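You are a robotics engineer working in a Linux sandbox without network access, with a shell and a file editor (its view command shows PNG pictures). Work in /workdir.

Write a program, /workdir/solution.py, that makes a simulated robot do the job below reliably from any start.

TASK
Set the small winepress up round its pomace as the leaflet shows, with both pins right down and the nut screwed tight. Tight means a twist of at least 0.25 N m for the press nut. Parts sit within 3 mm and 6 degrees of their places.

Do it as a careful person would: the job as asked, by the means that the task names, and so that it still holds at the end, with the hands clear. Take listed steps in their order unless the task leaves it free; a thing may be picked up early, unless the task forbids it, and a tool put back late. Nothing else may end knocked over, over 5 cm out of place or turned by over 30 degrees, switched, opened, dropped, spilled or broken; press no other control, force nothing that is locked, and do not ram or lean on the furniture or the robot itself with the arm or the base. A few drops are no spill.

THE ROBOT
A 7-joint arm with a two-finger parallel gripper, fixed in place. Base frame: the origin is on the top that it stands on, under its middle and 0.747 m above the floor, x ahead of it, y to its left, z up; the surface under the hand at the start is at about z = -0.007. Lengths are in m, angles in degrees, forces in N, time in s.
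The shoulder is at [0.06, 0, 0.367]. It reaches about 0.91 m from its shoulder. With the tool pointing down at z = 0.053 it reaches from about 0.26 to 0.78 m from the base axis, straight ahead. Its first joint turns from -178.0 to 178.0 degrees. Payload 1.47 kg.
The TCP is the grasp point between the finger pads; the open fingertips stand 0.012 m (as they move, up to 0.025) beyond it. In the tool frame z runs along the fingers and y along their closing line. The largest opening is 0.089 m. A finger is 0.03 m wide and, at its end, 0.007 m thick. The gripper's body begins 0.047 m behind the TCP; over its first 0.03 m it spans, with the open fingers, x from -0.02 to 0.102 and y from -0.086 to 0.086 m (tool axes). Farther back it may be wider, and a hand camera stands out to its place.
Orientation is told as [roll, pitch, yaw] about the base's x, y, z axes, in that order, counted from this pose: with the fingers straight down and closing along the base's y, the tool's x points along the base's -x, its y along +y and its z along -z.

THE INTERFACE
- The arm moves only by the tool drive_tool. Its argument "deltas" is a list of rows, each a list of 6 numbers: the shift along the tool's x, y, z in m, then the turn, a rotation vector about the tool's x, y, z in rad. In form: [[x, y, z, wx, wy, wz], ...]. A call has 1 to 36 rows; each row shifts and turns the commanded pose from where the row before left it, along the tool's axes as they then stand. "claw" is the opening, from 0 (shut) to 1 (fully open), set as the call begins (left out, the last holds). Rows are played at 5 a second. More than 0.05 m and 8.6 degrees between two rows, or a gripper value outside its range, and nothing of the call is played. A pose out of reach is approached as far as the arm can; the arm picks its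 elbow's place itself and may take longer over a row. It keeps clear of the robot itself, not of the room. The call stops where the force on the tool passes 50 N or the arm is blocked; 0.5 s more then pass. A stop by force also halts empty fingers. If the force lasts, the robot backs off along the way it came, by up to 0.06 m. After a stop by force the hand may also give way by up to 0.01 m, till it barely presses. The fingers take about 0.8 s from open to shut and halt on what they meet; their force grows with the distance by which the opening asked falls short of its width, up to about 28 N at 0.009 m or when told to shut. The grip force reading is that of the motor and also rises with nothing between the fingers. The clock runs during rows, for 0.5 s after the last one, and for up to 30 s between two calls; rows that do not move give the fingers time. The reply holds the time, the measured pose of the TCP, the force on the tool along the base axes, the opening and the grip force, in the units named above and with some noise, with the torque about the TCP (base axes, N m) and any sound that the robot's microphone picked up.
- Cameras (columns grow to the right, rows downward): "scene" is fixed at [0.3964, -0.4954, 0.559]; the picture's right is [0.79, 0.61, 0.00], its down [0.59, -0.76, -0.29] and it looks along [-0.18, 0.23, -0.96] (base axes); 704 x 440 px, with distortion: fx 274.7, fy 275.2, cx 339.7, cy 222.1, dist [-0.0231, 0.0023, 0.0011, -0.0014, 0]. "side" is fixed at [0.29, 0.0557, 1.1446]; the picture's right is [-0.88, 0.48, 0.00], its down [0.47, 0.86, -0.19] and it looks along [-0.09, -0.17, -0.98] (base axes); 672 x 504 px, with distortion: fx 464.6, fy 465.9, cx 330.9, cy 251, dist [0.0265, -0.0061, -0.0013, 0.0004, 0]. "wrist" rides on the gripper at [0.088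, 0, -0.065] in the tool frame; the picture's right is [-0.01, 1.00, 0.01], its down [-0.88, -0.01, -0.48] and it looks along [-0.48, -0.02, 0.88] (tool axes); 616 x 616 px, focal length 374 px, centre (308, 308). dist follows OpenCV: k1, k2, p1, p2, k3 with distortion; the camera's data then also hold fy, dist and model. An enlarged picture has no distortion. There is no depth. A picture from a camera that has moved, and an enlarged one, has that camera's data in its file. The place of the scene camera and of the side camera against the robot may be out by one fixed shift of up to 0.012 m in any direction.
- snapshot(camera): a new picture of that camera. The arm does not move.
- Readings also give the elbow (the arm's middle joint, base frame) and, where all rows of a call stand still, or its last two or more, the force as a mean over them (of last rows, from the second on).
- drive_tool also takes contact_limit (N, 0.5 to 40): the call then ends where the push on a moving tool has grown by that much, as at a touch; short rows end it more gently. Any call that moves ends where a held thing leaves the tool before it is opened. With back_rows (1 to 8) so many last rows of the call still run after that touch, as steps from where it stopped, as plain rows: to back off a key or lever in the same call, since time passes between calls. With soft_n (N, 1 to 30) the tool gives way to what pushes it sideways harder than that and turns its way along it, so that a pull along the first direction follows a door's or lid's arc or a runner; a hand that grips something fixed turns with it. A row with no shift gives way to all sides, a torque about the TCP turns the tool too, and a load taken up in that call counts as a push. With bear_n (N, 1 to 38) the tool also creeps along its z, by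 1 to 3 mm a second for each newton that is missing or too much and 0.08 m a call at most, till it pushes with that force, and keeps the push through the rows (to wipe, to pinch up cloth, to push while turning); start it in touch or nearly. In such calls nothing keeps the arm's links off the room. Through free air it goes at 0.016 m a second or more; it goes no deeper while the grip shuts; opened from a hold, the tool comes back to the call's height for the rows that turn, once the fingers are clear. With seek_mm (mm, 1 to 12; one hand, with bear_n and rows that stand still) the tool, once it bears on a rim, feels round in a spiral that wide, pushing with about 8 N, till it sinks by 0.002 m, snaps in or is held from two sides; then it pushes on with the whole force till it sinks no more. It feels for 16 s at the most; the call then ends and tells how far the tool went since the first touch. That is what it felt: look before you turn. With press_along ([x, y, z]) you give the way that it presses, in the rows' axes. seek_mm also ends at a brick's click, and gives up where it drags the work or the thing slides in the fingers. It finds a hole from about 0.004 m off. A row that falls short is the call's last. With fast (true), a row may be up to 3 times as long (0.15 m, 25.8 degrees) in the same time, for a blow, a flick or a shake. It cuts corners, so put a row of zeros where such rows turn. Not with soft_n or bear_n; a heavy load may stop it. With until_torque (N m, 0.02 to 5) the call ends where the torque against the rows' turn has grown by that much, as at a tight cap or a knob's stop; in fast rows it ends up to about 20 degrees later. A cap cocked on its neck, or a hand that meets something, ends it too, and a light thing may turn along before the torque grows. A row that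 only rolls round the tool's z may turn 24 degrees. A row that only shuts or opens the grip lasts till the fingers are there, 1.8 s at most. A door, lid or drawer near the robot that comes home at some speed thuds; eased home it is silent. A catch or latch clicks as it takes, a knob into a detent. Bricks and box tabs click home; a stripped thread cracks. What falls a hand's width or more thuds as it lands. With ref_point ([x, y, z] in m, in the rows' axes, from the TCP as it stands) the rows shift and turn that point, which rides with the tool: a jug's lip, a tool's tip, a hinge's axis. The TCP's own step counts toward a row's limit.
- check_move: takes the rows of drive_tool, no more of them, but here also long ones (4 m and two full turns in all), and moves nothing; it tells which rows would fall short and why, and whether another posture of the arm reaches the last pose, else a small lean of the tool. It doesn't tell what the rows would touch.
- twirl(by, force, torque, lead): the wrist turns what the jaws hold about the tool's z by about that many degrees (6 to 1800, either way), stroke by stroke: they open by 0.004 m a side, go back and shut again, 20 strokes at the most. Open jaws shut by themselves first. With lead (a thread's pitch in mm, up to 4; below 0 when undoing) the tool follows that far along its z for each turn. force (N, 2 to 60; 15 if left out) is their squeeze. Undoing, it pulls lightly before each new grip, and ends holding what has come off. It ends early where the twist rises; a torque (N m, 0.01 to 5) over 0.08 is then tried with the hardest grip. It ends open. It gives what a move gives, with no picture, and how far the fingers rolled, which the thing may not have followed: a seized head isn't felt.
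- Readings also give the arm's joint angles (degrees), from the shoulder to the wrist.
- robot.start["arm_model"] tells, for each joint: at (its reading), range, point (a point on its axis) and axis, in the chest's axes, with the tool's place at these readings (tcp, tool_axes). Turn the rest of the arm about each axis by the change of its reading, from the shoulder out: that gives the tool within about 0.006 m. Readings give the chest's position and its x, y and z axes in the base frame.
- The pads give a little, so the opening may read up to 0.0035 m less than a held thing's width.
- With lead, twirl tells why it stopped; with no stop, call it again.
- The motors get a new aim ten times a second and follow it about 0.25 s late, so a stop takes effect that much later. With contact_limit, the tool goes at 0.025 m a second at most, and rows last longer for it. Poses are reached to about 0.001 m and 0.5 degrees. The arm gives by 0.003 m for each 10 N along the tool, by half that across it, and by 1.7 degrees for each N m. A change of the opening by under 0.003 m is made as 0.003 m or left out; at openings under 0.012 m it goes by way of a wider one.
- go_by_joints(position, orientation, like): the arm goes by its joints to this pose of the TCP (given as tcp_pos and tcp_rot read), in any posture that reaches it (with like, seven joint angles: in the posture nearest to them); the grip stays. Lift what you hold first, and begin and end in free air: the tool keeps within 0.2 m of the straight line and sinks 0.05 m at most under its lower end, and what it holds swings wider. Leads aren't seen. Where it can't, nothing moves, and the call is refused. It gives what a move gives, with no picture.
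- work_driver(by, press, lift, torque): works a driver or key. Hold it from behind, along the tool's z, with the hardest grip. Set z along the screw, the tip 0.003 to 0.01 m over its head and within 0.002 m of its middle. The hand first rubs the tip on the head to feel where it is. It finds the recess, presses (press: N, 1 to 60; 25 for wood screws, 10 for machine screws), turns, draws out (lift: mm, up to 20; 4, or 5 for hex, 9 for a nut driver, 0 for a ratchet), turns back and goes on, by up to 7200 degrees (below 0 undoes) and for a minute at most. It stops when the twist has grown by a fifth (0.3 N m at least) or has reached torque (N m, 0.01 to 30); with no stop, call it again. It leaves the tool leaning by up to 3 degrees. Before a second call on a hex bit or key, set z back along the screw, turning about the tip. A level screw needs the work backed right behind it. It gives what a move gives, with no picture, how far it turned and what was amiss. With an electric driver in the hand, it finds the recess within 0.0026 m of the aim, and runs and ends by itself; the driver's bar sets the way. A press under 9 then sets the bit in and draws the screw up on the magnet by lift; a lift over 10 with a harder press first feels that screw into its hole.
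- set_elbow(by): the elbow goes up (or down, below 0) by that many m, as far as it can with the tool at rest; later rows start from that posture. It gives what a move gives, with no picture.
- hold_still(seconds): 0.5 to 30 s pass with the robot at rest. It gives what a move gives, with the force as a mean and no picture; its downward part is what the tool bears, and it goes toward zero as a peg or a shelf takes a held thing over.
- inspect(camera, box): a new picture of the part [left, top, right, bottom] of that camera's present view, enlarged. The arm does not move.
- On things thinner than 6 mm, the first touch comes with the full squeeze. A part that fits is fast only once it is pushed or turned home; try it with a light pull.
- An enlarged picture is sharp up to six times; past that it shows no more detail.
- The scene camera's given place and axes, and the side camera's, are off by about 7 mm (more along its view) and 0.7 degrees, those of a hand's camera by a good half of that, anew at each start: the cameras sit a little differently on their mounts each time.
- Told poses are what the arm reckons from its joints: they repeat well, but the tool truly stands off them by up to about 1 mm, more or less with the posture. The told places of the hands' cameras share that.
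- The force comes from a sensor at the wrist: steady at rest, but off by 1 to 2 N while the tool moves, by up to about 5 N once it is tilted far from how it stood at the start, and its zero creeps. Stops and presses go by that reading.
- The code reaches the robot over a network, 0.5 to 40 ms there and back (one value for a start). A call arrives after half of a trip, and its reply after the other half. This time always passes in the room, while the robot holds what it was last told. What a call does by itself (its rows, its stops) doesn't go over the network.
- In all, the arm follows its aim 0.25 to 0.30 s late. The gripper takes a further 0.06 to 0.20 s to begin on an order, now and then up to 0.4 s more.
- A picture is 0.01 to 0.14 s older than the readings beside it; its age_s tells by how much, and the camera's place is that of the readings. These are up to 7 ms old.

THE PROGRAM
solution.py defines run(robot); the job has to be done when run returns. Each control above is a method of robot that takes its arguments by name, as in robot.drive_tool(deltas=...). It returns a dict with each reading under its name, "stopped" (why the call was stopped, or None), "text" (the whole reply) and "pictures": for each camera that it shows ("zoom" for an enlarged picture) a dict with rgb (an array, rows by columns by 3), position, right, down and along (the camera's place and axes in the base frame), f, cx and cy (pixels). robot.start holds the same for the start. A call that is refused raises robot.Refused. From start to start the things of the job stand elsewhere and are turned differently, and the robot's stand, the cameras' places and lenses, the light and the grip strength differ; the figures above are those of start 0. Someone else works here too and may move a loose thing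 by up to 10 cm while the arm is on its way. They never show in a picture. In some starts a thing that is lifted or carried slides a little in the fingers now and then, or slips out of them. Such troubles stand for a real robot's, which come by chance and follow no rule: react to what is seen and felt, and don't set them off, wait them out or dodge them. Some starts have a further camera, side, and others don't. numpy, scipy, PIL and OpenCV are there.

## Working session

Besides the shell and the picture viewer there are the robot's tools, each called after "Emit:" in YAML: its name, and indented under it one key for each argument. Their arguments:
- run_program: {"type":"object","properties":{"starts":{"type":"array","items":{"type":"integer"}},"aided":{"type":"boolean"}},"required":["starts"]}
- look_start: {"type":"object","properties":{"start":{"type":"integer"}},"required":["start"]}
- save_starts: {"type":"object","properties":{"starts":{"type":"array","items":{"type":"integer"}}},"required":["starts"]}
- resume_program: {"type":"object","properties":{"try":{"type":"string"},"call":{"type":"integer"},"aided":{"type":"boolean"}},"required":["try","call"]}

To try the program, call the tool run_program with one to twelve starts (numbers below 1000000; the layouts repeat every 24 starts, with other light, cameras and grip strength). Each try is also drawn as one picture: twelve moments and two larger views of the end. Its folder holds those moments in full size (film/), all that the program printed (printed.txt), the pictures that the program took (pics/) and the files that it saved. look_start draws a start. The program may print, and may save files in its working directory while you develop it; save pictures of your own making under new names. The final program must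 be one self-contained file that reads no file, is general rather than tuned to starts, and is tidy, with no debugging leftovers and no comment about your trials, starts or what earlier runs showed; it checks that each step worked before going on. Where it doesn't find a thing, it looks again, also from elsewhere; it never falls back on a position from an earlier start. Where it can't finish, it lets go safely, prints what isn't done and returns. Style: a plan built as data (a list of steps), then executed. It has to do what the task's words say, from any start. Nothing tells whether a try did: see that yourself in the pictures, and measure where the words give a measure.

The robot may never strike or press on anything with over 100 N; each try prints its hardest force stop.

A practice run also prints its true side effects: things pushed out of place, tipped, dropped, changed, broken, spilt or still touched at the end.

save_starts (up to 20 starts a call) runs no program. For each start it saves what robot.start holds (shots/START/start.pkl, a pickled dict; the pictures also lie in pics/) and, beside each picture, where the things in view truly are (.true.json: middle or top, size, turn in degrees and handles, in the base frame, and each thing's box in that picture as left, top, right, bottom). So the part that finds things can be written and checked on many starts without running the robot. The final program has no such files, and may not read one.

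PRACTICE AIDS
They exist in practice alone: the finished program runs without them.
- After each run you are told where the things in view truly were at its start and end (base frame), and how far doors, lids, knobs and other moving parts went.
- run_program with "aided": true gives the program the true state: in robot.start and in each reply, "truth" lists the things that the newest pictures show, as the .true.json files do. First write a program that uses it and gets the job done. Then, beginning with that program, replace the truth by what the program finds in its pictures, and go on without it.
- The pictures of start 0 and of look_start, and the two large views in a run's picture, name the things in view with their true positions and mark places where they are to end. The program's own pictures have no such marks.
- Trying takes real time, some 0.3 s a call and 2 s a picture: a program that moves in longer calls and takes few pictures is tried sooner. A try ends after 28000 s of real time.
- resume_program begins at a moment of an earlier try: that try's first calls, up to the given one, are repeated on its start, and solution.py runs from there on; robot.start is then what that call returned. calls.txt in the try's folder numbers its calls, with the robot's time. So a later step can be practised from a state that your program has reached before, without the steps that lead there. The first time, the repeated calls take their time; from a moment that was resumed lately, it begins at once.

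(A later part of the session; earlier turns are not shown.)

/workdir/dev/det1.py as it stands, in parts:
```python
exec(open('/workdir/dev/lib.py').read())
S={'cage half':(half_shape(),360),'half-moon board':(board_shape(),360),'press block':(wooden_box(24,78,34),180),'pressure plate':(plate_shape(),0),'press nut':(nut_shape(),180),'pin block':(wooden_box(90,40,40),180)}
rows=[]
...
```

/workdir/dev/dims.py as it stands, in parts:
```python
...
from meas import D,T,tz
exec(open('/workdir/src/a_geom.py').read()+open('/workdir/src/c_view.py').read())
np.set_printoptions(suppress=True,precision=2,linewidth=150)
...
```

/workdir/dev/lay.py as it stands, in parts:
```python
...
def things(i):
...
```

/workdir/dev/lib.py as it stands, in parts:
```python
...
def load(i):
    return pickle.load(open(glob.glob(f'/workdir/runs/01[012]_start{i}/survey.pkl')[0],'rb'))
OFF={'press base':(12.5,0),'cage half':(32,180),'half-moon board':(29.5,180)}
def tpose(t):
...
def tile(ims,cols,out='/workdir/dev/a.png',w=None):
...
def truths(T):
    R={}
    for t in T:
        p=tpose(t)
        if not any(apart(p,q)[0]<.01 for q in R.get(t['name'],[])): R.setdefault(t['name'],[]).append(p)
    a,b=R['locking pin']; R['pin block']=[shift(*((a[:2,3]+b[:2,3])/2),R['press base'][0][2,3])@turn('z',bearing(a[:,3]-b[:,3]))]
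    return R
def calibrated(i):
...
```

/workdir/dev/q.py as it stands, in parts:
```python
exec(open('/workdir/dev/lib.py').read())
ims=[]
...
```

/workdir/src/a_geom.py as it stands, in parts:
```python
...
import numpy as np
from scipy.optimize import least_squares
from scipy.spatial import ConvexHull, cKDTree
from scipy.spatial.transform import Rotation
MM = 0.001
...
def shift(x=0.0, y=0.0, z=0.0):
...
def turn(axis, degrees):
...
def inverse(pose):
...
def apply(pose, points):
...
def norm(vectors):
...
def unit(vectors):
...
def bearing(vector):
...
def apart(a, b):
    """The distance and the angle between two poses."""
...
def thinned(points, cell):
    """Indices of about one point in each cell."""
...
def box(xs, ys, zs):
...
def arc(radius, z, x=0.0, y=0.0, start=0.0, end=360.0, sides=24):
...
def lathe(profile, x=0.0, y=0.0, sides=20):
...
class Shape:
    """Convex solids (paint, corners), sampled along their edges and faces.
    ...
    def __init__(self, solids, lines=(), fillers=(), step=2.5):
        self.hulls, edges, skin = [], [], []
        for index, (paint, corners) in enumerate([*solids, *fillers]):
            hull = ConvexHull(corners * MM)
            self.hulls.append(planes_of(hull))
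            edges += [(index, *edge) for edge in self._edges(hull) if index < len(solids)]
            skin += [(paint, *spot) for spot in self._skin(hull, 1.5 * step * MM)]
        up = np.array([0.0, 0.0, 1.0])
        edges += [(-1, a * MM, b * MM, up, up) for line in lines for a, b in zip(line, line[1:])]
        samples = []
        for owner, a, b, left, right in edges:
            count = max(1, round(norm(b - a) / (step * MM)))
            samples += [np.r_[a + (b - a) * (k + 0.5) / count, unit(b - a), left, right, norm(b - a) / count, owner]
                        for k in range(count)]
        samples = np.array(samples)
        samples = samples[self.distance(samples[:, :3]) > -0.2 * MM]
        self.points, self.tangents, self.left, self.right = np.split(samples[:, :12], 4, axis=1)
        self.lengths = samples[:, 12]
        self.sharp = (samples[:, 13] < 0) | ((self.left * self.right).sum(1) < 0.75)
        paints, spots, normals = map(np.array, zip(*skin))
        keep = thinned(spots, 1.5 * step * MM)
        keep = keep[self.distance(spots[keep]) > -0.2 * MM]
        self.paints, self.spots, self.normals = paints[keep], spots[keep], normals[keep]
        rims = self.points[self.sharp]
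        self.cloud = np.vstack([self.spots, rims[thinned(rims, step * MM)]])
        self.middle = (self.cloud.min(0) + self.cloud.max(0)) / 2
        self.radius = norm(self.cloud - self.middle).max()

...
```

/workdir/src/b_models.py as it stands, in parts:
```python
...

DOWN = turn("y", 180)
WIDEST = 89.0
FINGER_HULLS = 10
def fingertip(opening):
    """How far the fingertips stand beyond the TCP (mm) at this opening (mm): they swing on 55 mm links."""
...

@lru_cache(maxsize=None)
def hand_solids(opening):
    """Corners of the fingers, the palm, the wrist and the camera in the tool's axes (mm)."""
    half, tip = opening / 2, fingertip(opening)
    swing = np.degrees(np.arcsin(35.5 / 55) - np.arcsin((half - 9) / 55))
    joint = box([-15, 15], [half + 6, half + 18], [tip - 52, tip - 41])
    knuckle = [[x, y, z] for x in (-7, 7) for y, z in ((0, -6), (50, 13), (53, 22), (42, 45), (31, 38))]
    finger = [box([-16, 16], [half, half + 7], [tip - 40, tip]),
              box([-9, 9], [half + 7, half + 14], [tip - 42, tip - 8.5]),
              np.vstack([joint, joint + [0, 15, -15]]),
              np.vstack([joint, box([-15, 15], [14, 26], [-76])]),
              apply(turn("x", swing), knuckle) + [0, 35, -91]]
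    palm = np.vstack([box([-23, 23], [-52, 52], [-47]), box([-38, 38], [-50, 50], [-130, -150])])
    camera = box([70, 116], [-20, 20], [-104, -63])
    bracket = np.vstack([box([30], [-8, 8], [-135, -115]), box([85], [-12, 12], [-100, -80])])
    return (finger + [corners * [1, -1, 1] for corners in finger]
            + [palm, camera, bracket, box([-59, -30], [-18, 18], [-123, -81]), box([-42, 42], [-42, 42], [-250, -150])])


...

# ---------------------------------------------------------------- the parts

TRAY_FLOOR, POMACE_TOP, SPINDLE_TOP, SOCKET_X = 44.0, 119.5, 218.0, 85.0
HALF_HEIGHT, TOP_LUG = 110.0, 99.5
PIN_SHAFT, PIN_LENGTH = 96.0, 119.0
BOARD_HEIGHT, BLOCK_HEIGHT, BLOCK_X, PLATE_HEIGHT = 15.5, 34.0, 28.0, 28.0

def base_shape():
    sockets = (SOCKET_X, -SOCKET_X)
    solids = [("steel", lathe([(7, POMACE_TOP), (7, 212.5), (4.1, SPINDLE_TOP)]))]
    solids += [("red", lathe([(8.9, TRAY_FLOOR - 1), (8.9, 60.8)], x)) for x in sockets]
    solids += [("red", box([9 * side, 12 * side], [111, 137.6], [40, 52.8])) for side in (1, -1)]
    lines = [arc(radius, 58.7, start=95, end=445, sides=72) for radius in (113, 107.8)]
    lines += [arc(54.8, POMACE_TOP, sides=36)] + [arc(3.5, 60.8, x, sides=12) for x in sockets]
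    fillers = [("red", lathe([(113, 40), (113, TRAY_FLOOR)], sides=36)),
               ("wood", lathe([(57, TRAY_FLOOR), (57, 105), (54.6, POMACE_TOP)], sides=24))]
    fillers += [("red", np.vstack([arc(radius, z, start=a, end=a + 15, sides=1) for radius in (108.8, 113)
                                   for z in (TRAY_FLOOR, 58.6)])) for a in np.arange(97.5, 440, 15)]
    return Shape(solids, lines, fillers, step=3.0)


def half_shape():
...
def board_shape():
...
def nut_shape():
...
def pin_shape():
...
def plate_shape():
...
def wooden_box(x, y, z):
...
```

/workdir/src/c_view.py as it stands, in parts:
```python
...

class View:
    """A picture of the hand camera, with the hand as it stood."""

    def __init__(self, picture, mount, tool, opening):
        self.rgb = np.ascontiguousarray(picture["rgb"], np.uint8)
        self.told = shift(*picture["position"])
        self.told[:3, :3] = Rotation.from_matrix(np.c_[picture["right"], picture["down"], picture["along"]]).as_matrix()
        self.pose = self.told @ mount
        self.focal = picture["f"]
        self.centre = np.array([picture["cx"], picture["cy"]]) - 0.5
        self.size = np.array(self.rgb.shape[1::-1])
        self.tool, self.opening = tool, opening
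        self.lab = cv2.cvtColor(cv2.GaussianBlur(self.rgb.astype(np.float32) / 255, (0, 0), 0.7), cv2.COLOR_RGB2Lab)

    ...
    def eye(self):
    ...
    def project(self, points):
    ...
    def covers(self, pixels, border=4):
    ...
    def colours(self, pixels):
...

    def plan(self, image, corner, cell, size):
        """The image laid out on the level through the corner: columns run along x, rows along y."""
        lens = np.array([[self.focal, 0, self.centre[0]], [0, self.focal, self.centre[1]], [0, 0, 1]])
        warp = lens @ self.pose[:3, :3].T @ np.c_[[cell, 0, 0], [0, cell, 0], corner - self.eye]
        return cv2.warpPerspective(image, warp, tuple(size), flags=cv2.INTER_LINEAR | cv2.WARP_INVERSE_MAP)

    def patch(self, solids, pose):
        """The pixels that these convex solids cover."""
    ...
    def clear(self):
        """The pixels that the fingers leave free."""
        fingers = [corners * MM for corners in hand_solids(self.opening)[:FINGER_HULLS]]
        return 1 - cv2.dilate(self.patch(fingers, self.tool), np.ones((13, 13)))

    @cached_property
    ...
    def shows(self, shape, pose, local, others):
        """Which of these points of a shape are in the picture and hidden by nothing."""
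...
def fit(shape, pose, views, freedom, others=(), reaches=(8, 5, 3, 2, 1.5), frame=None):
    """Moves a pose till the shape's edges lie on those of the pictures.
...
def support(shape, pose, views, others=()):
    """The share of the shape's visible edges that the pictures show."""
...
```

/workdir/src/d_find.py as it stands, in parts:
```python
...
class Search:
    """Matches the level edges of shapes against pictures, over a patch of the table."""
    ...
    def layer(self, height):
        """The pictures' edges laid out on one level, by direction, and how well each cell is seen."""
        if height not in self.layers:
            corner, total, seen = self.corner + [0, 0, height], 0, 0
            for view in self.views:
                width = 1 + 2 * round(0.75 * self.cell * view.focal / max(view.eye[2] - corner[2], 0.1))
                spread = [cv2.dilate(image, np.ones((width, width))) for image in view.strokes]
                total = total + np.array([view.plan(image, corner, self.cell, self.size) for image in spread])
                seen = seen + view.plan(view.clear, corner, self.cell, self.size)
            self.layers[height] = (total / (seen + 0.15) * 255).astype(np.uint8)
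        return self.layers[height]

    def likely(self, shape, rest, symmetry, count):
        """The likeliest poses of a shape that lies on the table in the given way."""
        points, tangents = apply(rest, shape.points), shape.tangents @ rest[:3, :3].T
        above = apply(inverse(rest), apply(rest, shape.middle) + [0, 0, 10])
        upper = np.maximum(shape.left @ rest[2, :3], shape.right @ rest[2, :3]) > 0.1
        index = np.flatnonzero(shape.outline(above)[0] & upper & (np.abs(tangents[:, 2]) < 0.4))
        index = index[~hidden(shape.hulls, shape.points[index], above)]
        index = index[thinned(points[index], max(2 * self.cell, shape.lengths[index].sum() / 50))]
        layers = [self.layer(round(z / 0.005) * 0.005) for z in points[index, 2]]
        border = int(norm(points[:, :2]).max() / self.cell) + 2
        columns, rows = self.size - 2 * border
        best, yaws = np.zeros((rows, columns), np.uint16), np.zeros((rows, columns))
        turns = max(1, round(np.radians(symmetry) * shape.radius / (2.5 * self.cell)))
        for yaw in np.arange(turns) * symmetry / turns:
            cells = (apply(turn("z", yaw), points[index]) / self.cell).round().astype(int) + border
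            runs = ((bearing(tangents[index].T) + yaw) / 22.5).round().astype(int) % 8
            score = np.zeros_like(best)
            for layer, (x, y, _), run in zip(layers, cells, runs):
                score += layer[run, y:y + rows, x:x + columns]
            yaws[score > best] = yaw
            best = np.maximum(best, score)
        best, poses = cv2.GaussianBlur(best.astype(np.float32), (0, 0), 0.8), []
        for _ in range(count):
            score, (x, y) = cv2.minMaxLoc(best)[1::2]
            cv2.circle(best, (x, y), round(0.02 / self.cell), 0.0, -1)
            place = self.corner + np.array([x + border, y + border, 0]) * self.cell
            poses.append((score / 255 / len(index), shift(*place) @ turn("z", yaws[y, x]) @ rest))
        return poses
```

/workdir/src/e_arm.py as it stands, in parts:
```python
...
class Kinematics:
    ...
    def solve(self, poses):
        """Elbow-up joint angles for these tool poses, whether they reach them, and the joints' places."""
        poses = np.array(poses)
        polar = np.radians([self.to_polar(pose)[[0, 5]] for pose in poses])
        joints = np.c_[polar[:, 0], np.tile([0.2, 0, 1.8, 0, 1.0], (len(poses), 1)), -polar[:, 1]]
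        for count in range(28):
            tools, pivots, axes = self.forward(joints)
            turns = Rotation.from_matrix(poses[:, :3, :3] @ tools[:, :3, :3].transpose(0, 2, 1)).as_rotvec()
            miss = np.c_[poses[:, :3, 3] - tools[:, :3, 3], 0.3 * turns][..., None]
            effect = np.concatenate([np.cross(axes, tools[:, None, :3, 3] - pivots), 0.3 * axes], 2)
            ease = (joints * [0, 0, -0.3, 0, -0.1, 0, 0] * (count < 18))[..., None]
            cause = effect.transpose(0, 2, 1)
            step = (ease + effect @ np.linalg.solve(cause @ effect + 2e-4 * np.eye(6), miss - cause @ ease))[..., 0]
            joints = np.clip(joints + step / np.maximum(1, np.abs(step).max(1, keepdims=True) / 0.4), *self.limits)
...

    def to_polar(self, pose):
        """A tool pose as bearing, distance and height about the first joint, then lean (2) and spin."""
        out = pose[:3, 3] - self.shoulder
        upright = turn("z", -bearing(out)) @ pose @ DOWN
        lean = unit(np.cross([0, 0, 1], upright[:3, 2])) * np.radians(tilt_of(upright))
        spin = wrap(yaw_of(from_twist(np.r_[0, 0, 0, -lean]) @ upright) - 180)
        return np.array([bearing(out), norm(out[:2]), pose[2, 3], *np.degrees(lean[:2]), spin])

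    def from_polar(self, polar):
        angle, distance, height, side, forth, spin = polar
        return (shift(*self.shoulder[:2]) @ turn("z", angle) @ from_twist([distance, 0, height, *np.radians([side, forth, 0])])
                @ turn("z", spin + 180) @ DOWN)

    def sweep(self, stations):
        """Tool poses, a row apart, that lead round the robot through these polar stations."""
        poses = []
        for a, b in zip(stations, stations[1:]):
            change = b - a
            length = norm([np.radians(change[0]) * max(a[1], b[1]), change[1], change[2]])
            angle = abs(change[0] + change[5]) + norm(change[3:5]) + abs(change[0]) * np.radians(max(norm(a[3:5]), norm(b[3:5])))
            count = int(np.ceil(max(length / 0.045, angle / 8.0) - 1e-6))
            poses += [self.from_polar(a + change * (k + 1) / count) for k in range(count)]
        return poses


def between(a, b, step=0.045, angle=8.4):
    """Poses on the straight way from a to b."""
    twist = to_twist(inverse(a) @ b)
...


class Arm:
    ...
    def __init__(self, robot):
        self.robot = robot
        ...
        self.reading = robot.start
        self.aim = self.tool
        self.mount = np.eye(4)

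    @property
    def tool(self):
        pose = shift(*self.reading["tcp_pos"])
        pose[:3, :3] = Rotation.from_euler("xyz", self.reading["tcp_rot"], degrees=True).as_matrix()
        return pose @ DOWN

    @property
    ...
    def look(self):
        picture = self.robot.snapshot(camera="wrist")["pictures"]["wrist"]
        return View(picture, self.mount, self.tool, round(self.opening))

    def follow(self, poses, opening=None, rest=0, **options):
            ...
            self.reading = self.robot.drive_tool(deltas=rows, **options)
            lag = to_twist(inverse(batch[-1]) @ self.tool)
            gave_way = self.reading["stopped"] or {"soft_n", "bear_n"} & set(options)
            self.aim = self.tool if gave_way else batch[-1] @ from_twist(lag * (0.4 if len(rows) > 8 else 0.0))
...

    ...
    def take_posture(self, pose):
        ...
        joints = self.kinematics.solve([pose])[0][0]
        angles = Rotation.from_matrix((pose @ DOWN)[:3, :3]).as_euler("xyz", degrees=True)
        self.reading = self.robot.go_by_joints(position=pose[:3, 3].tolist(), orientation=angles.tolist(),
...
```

View /workdir/dev/a.png

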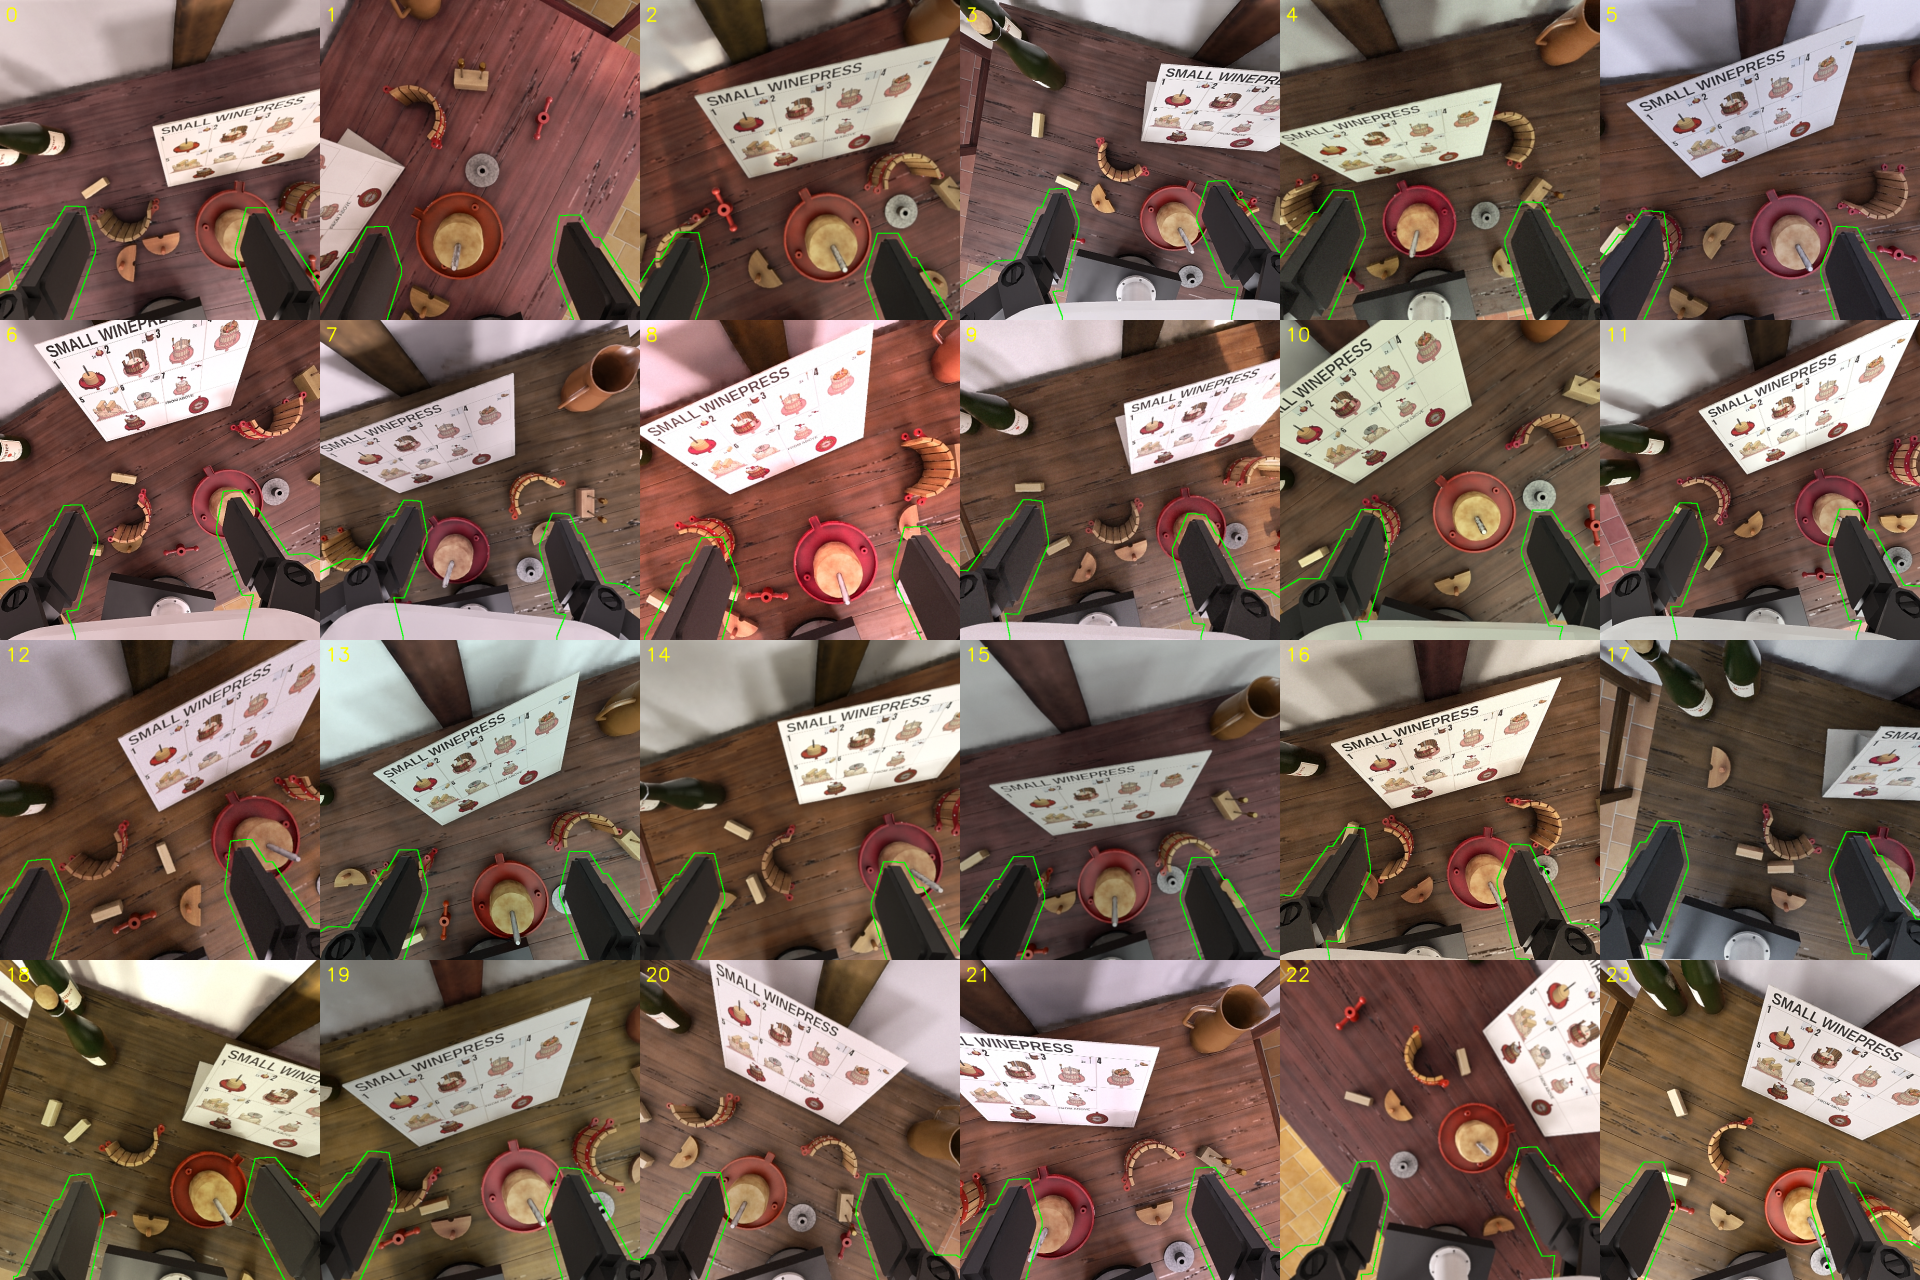

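```bash
cd /workdir
python3 - <<'EOF'
s=open('src/b_models.py').read()
s=s.replace('DOWN = turn("y", 180)\n','DOWN = turn("x", 180)\n')
s=s.replace("camera = box([70, 116], [-20, 20], [-104, -63])","camera = box([70, 116], [-20, 20], [-104, -60])")
s=s.replace('''

# ---------------------------------------------------------------- the parts
''','''

@lru_cache(maxsize=None)
def hand_cloud(opening):
    return Shape([("grey", corners) for corners in hand_solids(opening)], step=16.0).coarse


def stand_shape():
    """The robot's own plate, foot and camera pole."""
    solids = [box([-138, 140], [-131, 218], [0, 100]), lathe([(68, 100), (68, 430)], 60),
              lathe([(25, 100), (25, 600)], -100, 170)]
    return Shape([("grey", corners) for corners in solids], step=8.0)


# ---------------------------------------------------------------- the parts
''')
s+='''

def marks_shape():
    """The sockets and the spout alone: they tell which way the base is turned."""
    return Shape(*base_marks())


@dataclass(eq=False)
class Grip:
    """A way to hold a part: the tool's pose in the part's axes, and the openings (mm) that go with it."""
    tool: np.ndarray
    anchor: np.ndarray
    width: int
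    cost: float

    @property
    def wide(self):
        return min(self.width + 18, int(WIDEST))

    @property
    def loose(self):
        return min(self.width + 9, int(WIDEST))


def pinches(point, width, headings, leans, depth, aside=0.0, cost=0.0):
    """Grips on a point of a part, which lies depth from the fingertips and aside of their middle (mm).

    A heading is the side that the camera is on; a lean below zero brings the camera over the part.
    """
    anchor = shift(aside * MM, 0, (fingertip(width) - depth) * MM)
    return [Grip(shift(*np.array(point) * MM) @ turn("z", heading) @ turn("y", lean) @ DOWN @ inverse(anchor),
                 anchor, width, cost + (lean / 25) ** 2) for heading in headings for lean in leans]


def half_grips():
    return [grip for angle in (90, 70, 110, 50, 130)
            for grip in pinches(apply(turn("z", angle), [65.3, 0, 100]), 10, (angle, angle + 180), (-30, -18, 18, 30), 11,
                                cost=abs(angle - 90) / 15)]


def pin_grips():
    return (pinches((0, 0, 108), 16, [0], (0, -8, 8), 9, aside=-5)
            + pinches((0, 0, 112), 16, [0], (-35, -28, -20, 0, 20, 30), 3.5, cost=0.6)
            + pinches((0, 0, 110), 16, [0], (-35, -28, -20, -10), 7, aside=6, cost=0.4))


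def board_grips():
    leans = (-40, -30, -20, -10, 0, 10, 20, 30, 40)
    return [grip for heading in range(0, 360, 15)
            for grip in pinches((0, 38, 35), 15, [heading], leans, 8, cost=0.5 * np.cos(np.radians(heading)) ** 2)]


def block_grips():
    leans = (-35, -25, -15, -8, 0, 8, 15, 25, 35)
    return (pinches((0, 0, 28), 78, [0], leans, 4) + pinches((0, 0, 30), 78, [0], leans, 2, cost=0.7)
            + pinches((0, 0, 23), 24, [90], leans, 9, cost=0.3))


def plate_grips():
    return pinches((0, 0, 19), 31, [0], (0, -8, 8), 9) + pinches((0, 0, 21), 31, [0], (-35, -25, -15, 15, 25, 35), 5)


def nut_grips():
    leans = (-35, -25, -15, 15, 25, 35)
    return (pinches((0, 0, 17), 31, [0], [0], 10) + pinches((0, 0, 19), 31, [0], leans, 7, cost=1.0)
            + pinches((54, 0, 21), 19, range(0, 360, 30), (-50, -42, -35, -25), 5, cost=6.0))


@dataclass(eq=False)
class Kind:
    """A sort of thing. It looks the same after a turn by its symmetry; 0 stands for any turn."""
    name: str
    shape: Shape
    count: int
    symmetry: int
    grips: list = field(default_factory=list)

    @property
    def turns(self):
        return [turn("z", angle) for angle in range(0, 360, self.symmetry or 15)]


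BASE = Kind("press base", base_shape(), 1, 360)
HALF = Kind("cage half", half_shape(), 2, 360, half_grips())
PIN = Kind("pin", pin_shape(), 2, 0, pin_grips())
PIN_BLOCK = Kind("pin block", wooden_box(90, 40, 40), 1, 180)
BOARD = Kind("board", board_shape(), 2, 360, board_grips())
BLOCK = Kind("block", wooden_box(24, 78, BLOCK_HEIGHT), 2, 180, block_grips())
PLATE = Kind("plate", plate_shape(), 1, 0, plate_grips())
NUT = Kind("nut", nut_shape(), 1, 180, nut_grips())
'''
s=s.replace('''def base_shape():
    sockets = (SOCKET_X, -SOCKET_X)
    solids = [("steel", lathe([(7, POMACE_TOP), (7, 212.5), (4.1, SPINDLE_TOP)]))]
    solids += [("red", lathe([(8.9, TRAY_FLOOR - 1), (8.9, 60.8)], x)) for x in sockets]
    solids += [("red", box([9 * side, 12 * side], [111, 137.6], [40, 52.8])) for side in (1, -1)]
    lines = [arc(radius, 58.7, start=95, end=445, sides=72) for radius in (113, 107.8)]
    lines += [arc(54.8, POMACE_TOP, sides=36)] + [arc(3.5, 60.8, x, sides=12) for x in sockets]
''','''def base_marks():
    """The sockets and the spout, which tell how the base is turned."""
    sockets = (SOCKET_X, -SOCKET_X)
    solids = [("red", lathe([(8.9, TRAY_FLOOR - 1), (8.9, 60.8)], x)) for x in sockets]
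    solids += [("red", box([9 * side, 12 * side], [111, 137.6], [40, 52.8])) for side in (1, -1)]
    return solids, [arc(3.5, 60.8, x, sides=12) for x in sockets]


def base_shape():
    solids, lines = base_marks()
    solids += [("steel", lathe([(7, POMACE_TOP), (7, 212.5), (4.1, SPINDLE_TOP)]))]
    lines += [arc(radius, 58.7, start=95, end=445, sides=72) for radius in (113, 107.8)]
    lines += [arc(54.8, POMACE_TOP, sides=36)]
''')
s=s.replace('''

def marks_shape():
    """The sockets and the spout alone: they tell which way the base is turned."""
    return Shape(*base_marks())
''','')
open('src/b_models.py','w').write(s)

s=open('src/a_geom.py').read()
s=s.replace('''        self.middle = (self.cloud.min(0)''','''        self.coarse = self.cloud[thinned(self.cloud, 0.018)]
        self.middle = (self.cloud.min(0)''')
s=s.replace("from scipy.optimize import least_squares\n","")
open('src/a_geom.py','w').write(s)

s=open('src/c_view.py').read()
s=s.replace('''    def plan(self, image, corner, cell, size):
        """The image laid out on the level through the corner: columns run along x, rows along y."""
        lens = np.array([[self.focal, 0, self.centre[0]], [0, self.focal, self.centre[1]], [0, 0, 1]])
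        warp = lens @ self.pose[:3, :3].T @ np.c_[[cell, 0, 0], [0, cell, 0], corner - self.eye]
        return cv2.warpPerspective(image, warp, tuple(size), flags=cv2.INTER_LINEAR | cv2.WARP_INVERSE_MAP)
''','''    def warp(self, corner, cell):
        """The map from cells of the level through the corner to pixels."""
        lens = np.array([[self.focal, 0, self.centre[0]], [0, self.focal, self.centre[1]], [0, 0, 1]])
        return lens @ self.pose[:3, :3].T @ np.c_[[cell, 0, 0], [0, cell, 0], corner - self.eye]

    def plan(self, image, corner, cell, size):
        """The image laid out on the level through the corner: columns run along x, rows along y."""
        return warped(image, self.warp(corner, cell), size)
''')
s=s.replace('''        """The pixels that the fingers leave free."""
        fingers = [corners * MM for corners in hand_solids(self.opening)[:FINGER_HULLS]]
        return 1 - cv2.dilate(self.patch(fingers, self.tool), np.ones((13, 13)))
''','''        """The pixels that the hand leaves free."""
        hand = hand_solids(self.opening)[:FINGER_HULLS] + [box([-26, 26], [-52, 52], [-47, -70])]
        return 1 - cv2.dilate(self.patch([corners * MM for corners in hand], self.tool), np.ones((13, 13)))
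''')
s=s.replace('''class View:
''','''def warped(image, warp, size):
    return cv2.warpPerspective(image, warp, tuple(size), flags=cv2.INTER_LINEAR | cv2.WARP_INVERSE_MAP)


def blurred(image, width):
    return cv2.GaussianBlur(image, (0, 0), width)


class View:
''')
s=s.replace("cv2.GaussianBlur(self.rgb.astype(np.float32) / 255, (0, 0), 0.7)","blurred(self.rgb.astype(np.float32) / 255, 0.7)")
s+='''

PAINTS = {"red": (5, 52, 0.45, 9), "wood": (35, 125, 0.08, 0.9), "grey": (-180, 180, 0, 0.3)}


def likeness(shape, pose, views, others=()):
    """How well the pictures bear a shape out, by its edges and by the hue and strength of its paints."""
    right = []
    for view in views:
        facing = (unit(apply(inverse(pose), view.eye) - shape.spots) * shape.normals).sum(1) > 0.4
        index = np.flatnonzero(facing & np.isin(shape.paints, list(PAINTS)))[::3]
        index = index[view.shows(shape, pose, shape.spots[index], others)]
        if len(index):
            light, *tint = view.colours(view.project(apply(pose, shape.spots[index]))).T
            first, last, weakest, strongest = np.array([PAINTS[paint] for paint in shape.paints[index]]).T
            hue, strength = bearing(tint), np.hypot(*tint) / (light + 16)
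            right += list((hue >= first) & (hue <= last) & (strength >= weakest) & (strength <= strongest))
    return support(shape, pose, views, others) * (min(1.0, 0.6 + 0.6 * np.mean(right)) if right else 1.0)


def on_table(view, others, table):
    """The pixels that show the table top: there the grain agrees with that of another picture."""
    def grain(light, clear):
        light = np.log(light + 16)
        band = (blurred(light, 0.8) - blurred(light, 2.5)) * cv2.erode(clear, np.ones((7, 7)))
        return band / np.sqrt(blurred(band ** 2, 3) + 1e-6)

    own, agreement = grain(view.lab[..., 0], view.clear), 0
    for other in others:
        warp = other.warp([0, 0, table], 1) @ np.linalg.inv(view.warp([0, 0, table], 1))
        theirs = grain(warped(other.lab[..., 0], warp, view.size), warped(other.clear, warp, view.size))
        agreement = np.maximum(agreement, blurred(own * theirs, 9))
    return (agreement > 0.33).astype(np.float32)
'''
open('src/c_view.py','w').write(s)

s=open('src/e_arm.py').read()
a=s.index('    def to_polar'); b=s.index('def between')
s=s[:a]+'''    def to_polar(self, pose):
        """A tool pose as bearing, distance and height about the first joint, then spin, lean and cant."""
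        out = pose[:3, 3] - self.shoulder
        angles = Rotation.from_matrix((turn("z", -bearing(out)) @ pose @ DOWN)[:3, :3]).as_euler("ZYX", degrees=True)
        return np.array([bearing(out), norm(out[:2]), pose[2, 3], *angles])

    def from_polar(self, polar):
        angle, distance, height, spin, lean, cant = polar
        return (shift(*self.shoulder[:2]) @ turn("z", angle) @ shift(distance, 0, height)
                @ turn("z", spin) @ turn("y", lean) @ turn("x", cant) @ DOWN)

    def sweep(self, stations):
        """Tool poses, a row apart, that lead round the robot through these polar stations."""
        poses = []
        for a, b in zip(stations, stations[1:]):
            change = b - a
            length = norm([np.radians(change[0]) * max(a[1], b[1]), change[1], change[2]])
            angle = np.hypot(change[0] + change[3], change[4]) + abs(change[5])
            count = int(np.ceil(max(length / 0.04, angle / 8.3) - 1e-6))
            poses += [self.from_polar(a + change * (k + 1) / count) for k in range(count)]
        return poses


'''+s[b:]
s=s.replace("self.to_polar(pose)[[0, 5]]","self.to_polar(pose)[[0, 3]]")
s=s.replace("def tool(self):","def pose(self):").replace("self.aim = self.tool","self.aim = self.pose").replace("self.mount, self.tool,","self.mount, self.pose,").replace("@ self.tool)\n            gave","@ self.pose)\n            gave")
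s=s.replace("        return pose @ DOWN\n",'        return pose @ turn("y", 180)\n').replace('Rotation.from_matrix((pose @ DOWN)[:3, :3]).as_euler("xyz"','Rotation.from_matrix((pose @ turn("y", 180))[:3, :3]).as_euler("xyz"')
open('src/e_arm.py','w').write(s)

s=open('src/d_find.py').read()
s=s.replace('''        best, poses = cv2.GaussianBlur(best.astype(np.float32), (0, 0), 0.8), []
        for _ in range(count):
            score, (x, y) = cv2.minMaxLoc(best)[1::2]
''','''        best, poses = blurred(best.astype(np.float32), 0.8), []
        for _ in range(count):
            x, y = cv2.minMaxLoc(best)[3]
''').replace('''poses.append((score / 255 / len(index), shift(*place) @ turn("z", yaws[y, x]) @ rest))''','''poses.append(shift(*place) @ turn("z", yaws[y, x]) @ rest)''')
s=s.replace('''by direction, and how well each cell is seen."""''','''by direction."""''')
s+='''

@dataclass(eq=False)
class Thing:
    """A thing in the room. It moves with its holder: the arm, another thing or none."""
    kind: Kind
    local: np.ndarray
    holder: object = None

    @property
    def shape(self):
        return self.kind.shape

    @property
    def pose(self):
        return self.local if self.holder is None else self.holder.pose @ self.local

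    @pose.setter
    def pose(self, pose):
        self.local = pose if self.holder is None else inverse(self.holder.pose) @ pose

    def give_to(self, holder):
        pose, self.holder = self.pose, holder
        self.pose = pose


REACH_LOW, REACH_HIGH = np.array([-0.3, -1.0]), np.array([1.0, 1.0])
TALLEST = 0.32
SEEN = 0.55


class Scene:
    """What is known of the table: its height, the things on it, and the space that may hold others."""

    def __init__(self):
        self.table = -0.005
        self.things = []
        self.stand = stand_shape().cloud
        self.unknown = cKDTree(np.empty((0, 3)))

    def all_of(self, kind):
        return [thing for thing in self.things if thing.kind is kind]

    def besides(self, *left_out):
        return [(thing.shape, thing.pose) for thing in self.things if thing not in left_out]

    def cloud(self, *left_out):
        return np.vstack([self.stand] + [apply(pose, shape.cloud) for shape, pose in self.besides(*left_out)])

    def spot(self, kind, search, others):
        """The best pose that a search offers for a further thing of this kind, or None."""
        best, most = None, SEEN
        for pose in search.likely(kind.shape, np.eye(4), kind.symmetry, 6):
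            views = [view for view in search.views if view.covers(view.project(apply(pose, kind.shape.middle)), 10)]
            pose = fit(kind.shape, pose, views, (3, 3, 0.3, 0.1, 0.1, 4), others, (6, 4, 3, 2))
            body = apply(pose, kind.shape.cloud)
            if all(shape.distance(apply(inverse(place), body)).min() > -4 * MM for shape, place in others):
                merit = likeness(kind.shape, pose, views, others)
                if merit > most:
                    best, most = pose, merit
        return best

    def carve(self, views):
        """Keeps as unknown the space through which no picture shows the table or a known thing."""
        cell, masks, points = 0.02, [], []
        size = ((REACH_HIGH - REACH_LOW) / cell).astype(int)
        for view in views:
            known = view.patch([apply(pose, shape.cloud) for shape, pose in self.besides()], np.eye(4)) * view.clear
            mask = np.maximum(on_table(view, [other for other in views if other is not view], self.table), known)
            mask = cv2.morphologyEx(mask, cv2.MORPH_CLOSE, np.ones((29, 29)))
            masks.append(cv2.morphologyEx(mask, cv2.MORPH_OPEN, np.ones((21, 21))))
        free = False
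        for z in self.table + np.arange(cell, TALLEST, cell):
            for view, mask in zip(views, masks):
                free |= view.plan(mask, np.r_[REACH_LOW, z], cell, size) > 0.5
            points += [np.r_[REACH_LOW + index * cell, z] for index in np.argwhere(~free.T)]
        points = np.array(points)
        self.unknown = cKDTree(points[cKDTree(self.stand[:, :2]).query(points[:, :2])[0] > 0.09])
'''
open('src/d_find.py','w').write(s)
EOF
grep -n "self.tool" src/e_arm.py
cat > dev/det2.py <<'EOF'
exec(open('/workdir/dev/lib.py').read())
sys.path.insert(0,'dev'); from lay import things
ims=[]
for i in map(int,sys.argv[2:]):
    V,pb,R=calibrated(i); t0=time.time()
    sc=Scene(); sc.table=pb[2,3]; sc.things=[Thing(BASE,pb)]
    se=Search(V[:6],REACH_LOW,REACH_HIGH,sc.table,.0025)
    N={HALF:'cage half',BOARD:'half-moon board',PLATE:'pressure plate',NUT:'press nut',PIN_BLOCK:'pin block',BLOCK:'press block'}
    o=[]
    for k,n in N.items():
        for _ in range(k.count):
            p=sc.spot(k,se,sc.besides())
            if p is None: o.append('NONE'); continue
            o.append(f"{min(apart(p,q)[0] for q in R[n])*1000:.0f}/{likeness(k.shape,p,V[:6],sc.besides()):.2f}"); sc.things.append(Thing(k,p))
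    b=sc.all_of(PIN_BLOCK)[0]
    sc.things+=[Thing(PIN,shift(x,0,.005),b) for x in (-.025,.025)]
    t1=time.time(); sc.carve(V[:6]+V[7:])
    print(i,*o,round(t1-t0,1),round(time.time()-t1,1))
    pickle.dump((sc.table,[(t.kind.name,t.pose) for t in sc.things],sc.unknown.data),open(f'/tmp/scene{i}.pkl','wb'))
    H=np.zeros((100,65)); P=sc.unknown.data; ij=np.round((P[:,:2]-REACH_LOW)/.02).astype(int); np.maximum.at(H,(ij[:,1],ij[:,0]),P[:,2])
    im=cv2.applyColorMap(cv2.resize((H/.32*255).astype(np.uint8),None,fx=5,fy=5,interpolation=0),cv2.COLORMAP_BONE)
    px=lambda q:((np.array(q)[...,:2]-REACH_LOW)/.004+2).astype(np.int32)
    for u in px(sc.cloud()[::5]): im[u[1],u[0]]=(0,200,255)
    for t in things(i)+load(i)[1]:
        if t['name'] in('leaflet','apple juice bottle'): cv2.polylines(im,[px(apply(tpose(t),np.array([(1,1,0),(1,-1,0),(-1,-1,0),(-1,1,0)])*t['size']/2))],True,(0,0,255))
    im=im[::-1].copy(); cv2.putText(im,str(i),(10,30),0,1,(0,0,255),2); ims.append(im)
tile(ims,6,sys.argv[1])
EOF
export OMP_NUM_THREADS=1 OPENBLAS_NUM_THREADS=1; (python3 dev/det2.py dev/a.png $(seq 0 11) & python3 dev/det2.py dev/b.png $(seq 12 23); wait)
```

```text
12:        self.tool = shift(*(model["tcp"] + chest))
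13:        self.tool[:3, :3] = np.transpose(model["tool_axes"])
27:        return chain @ self.tool, np.stack(pivots, 1), np.stack(axes, 1)
12 1/0.77 2/0.69 1/0.73 1/0.73 1/0.89 1/0.78 2/0.92 1/0.92 1/0.84 5.2 1.6
13 1/0.81 1/0.76 0/0.91 0/0.84 0/0.96 1/0.88 1/0.87 1/0.94 1/0.94 5.3 1.6
14 1/0.76 1/0.82 1/0.75 1/0.78 1/0.92 1/0.88 1/0.84 1/0.92 1/0.88 5.1 1.6
15 1/0.74 1/0.73 2/0.83 1/0.82 2/0.89 2/0.87 1/0.88 1/0.94 2/0.95 5.5 1.5
16 2/0.88 2/0.85 2/0.83 1/0.77 2/0.96 2/0.93 2/0.94 1/0.96 1/0.95 5.4 1.5
17 2/0.81 3/0.90 2/0.80 2/0.76 1/0.93 2/0.89 2/0.93 1/0.91 2/0.87 5.0 1.5
18 1/0.81 1/0.80 1/0.78 1/0.76 1/0.93 1/0.90 2/0.93 1/0.95 1/0.89 5.0 1.6
19 2/0.77 0/0.74 1/0.76 0/0.74 1/0.93 1/0.89 1/0.89 1/0.90 1/0.91 5.2 1.6
20 2/0.80 2/0.72 2/0.86 2/0.84 1/0.88 1/0.88 1/0.85 2/0.94 2/0.91 5.1 1.6
21 1/0.87 1/0.82 1/0.84 1/0.82 2/0.94 1/0.95 3/0.86 1/0.95 1/0.92 5.3 1.6
22 1/0.63 1/0.63 2/0.74 2/0.81 1/0.84 2/0.80 2/0.84 2/0.91 2/0.78 5.8 1.7
23 1/0.83 1/0.80 1/0.86 1/0.82 2/0.92 1/0.96 1/0.82 2/0.94 2/0.93 5.5 1.7
0 1/0.81 1/0.77 1/0.80 1/0.78 1/0.93 1/0.88 2/0.91 1/0.95 0/0.91 5.3 1.6
1 1/0.82 2/0.80 1/0.72 2/0.70 1/0.85 1/0.91 1/0.94 2/0.95 2/0.93 4.9 1.6
2 0/0.76 1/0.79 1/0.81 0/0.78 0/0.88 1/0.85 1/0.84 1/0.89 0/0.88 5.1 1.6
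3 2/0.86 2/0.84 2/0.87 2/0.77 2/0.81 2/0.87 2/0.98 2/0.97 2/0.93 5.9 1.5
4 1/0.80 0/0.69 0/0.75 1/0.69 0/0.89 1/0.91 1/0.94 1/0.92 1/0.90 5.8 1.5
5 1/0.82 1/0.81 1/0.77 1/0.76 1/0.96 1/0.94 2/0.91 2/0.95 1/0.92 4.6 1.4
6 2/0.84 1/0.81 1/0.89 1/0.88 1/0.92 1/0.93 2/0.93 1/0.93 1/0.93 5.3 1.6
7 1/0.84 1/0.81 0/0.82 1/0.80 0/0.93 1/0.92 1/0.92 0/0.95 1/0.85 5.7 1.6
8 1/0.86 1/0.83 2/0.84 1/0.82 2/0.94 1/0.92 1/0.92 1/0.94 1/0.90 4.9 1.6
9 2/0.83 1/0.79 1/0.80 2/0.81 1/0.93 1/0.92 2/0.93 1/0.95 1/0.91 5.8 1.7
10 2/0.87 1/0.78 1/0.81 1/0.68 1/0.88 1/0.92 1/0.93 1/0.96 1/0.95 5.4 1.8
11 1/0.87 2/0.86 1/0.90 1/0.85 1/0.95 1/0.93 1/0.95 1/0.96 1/0.93 5.8 1.6
```

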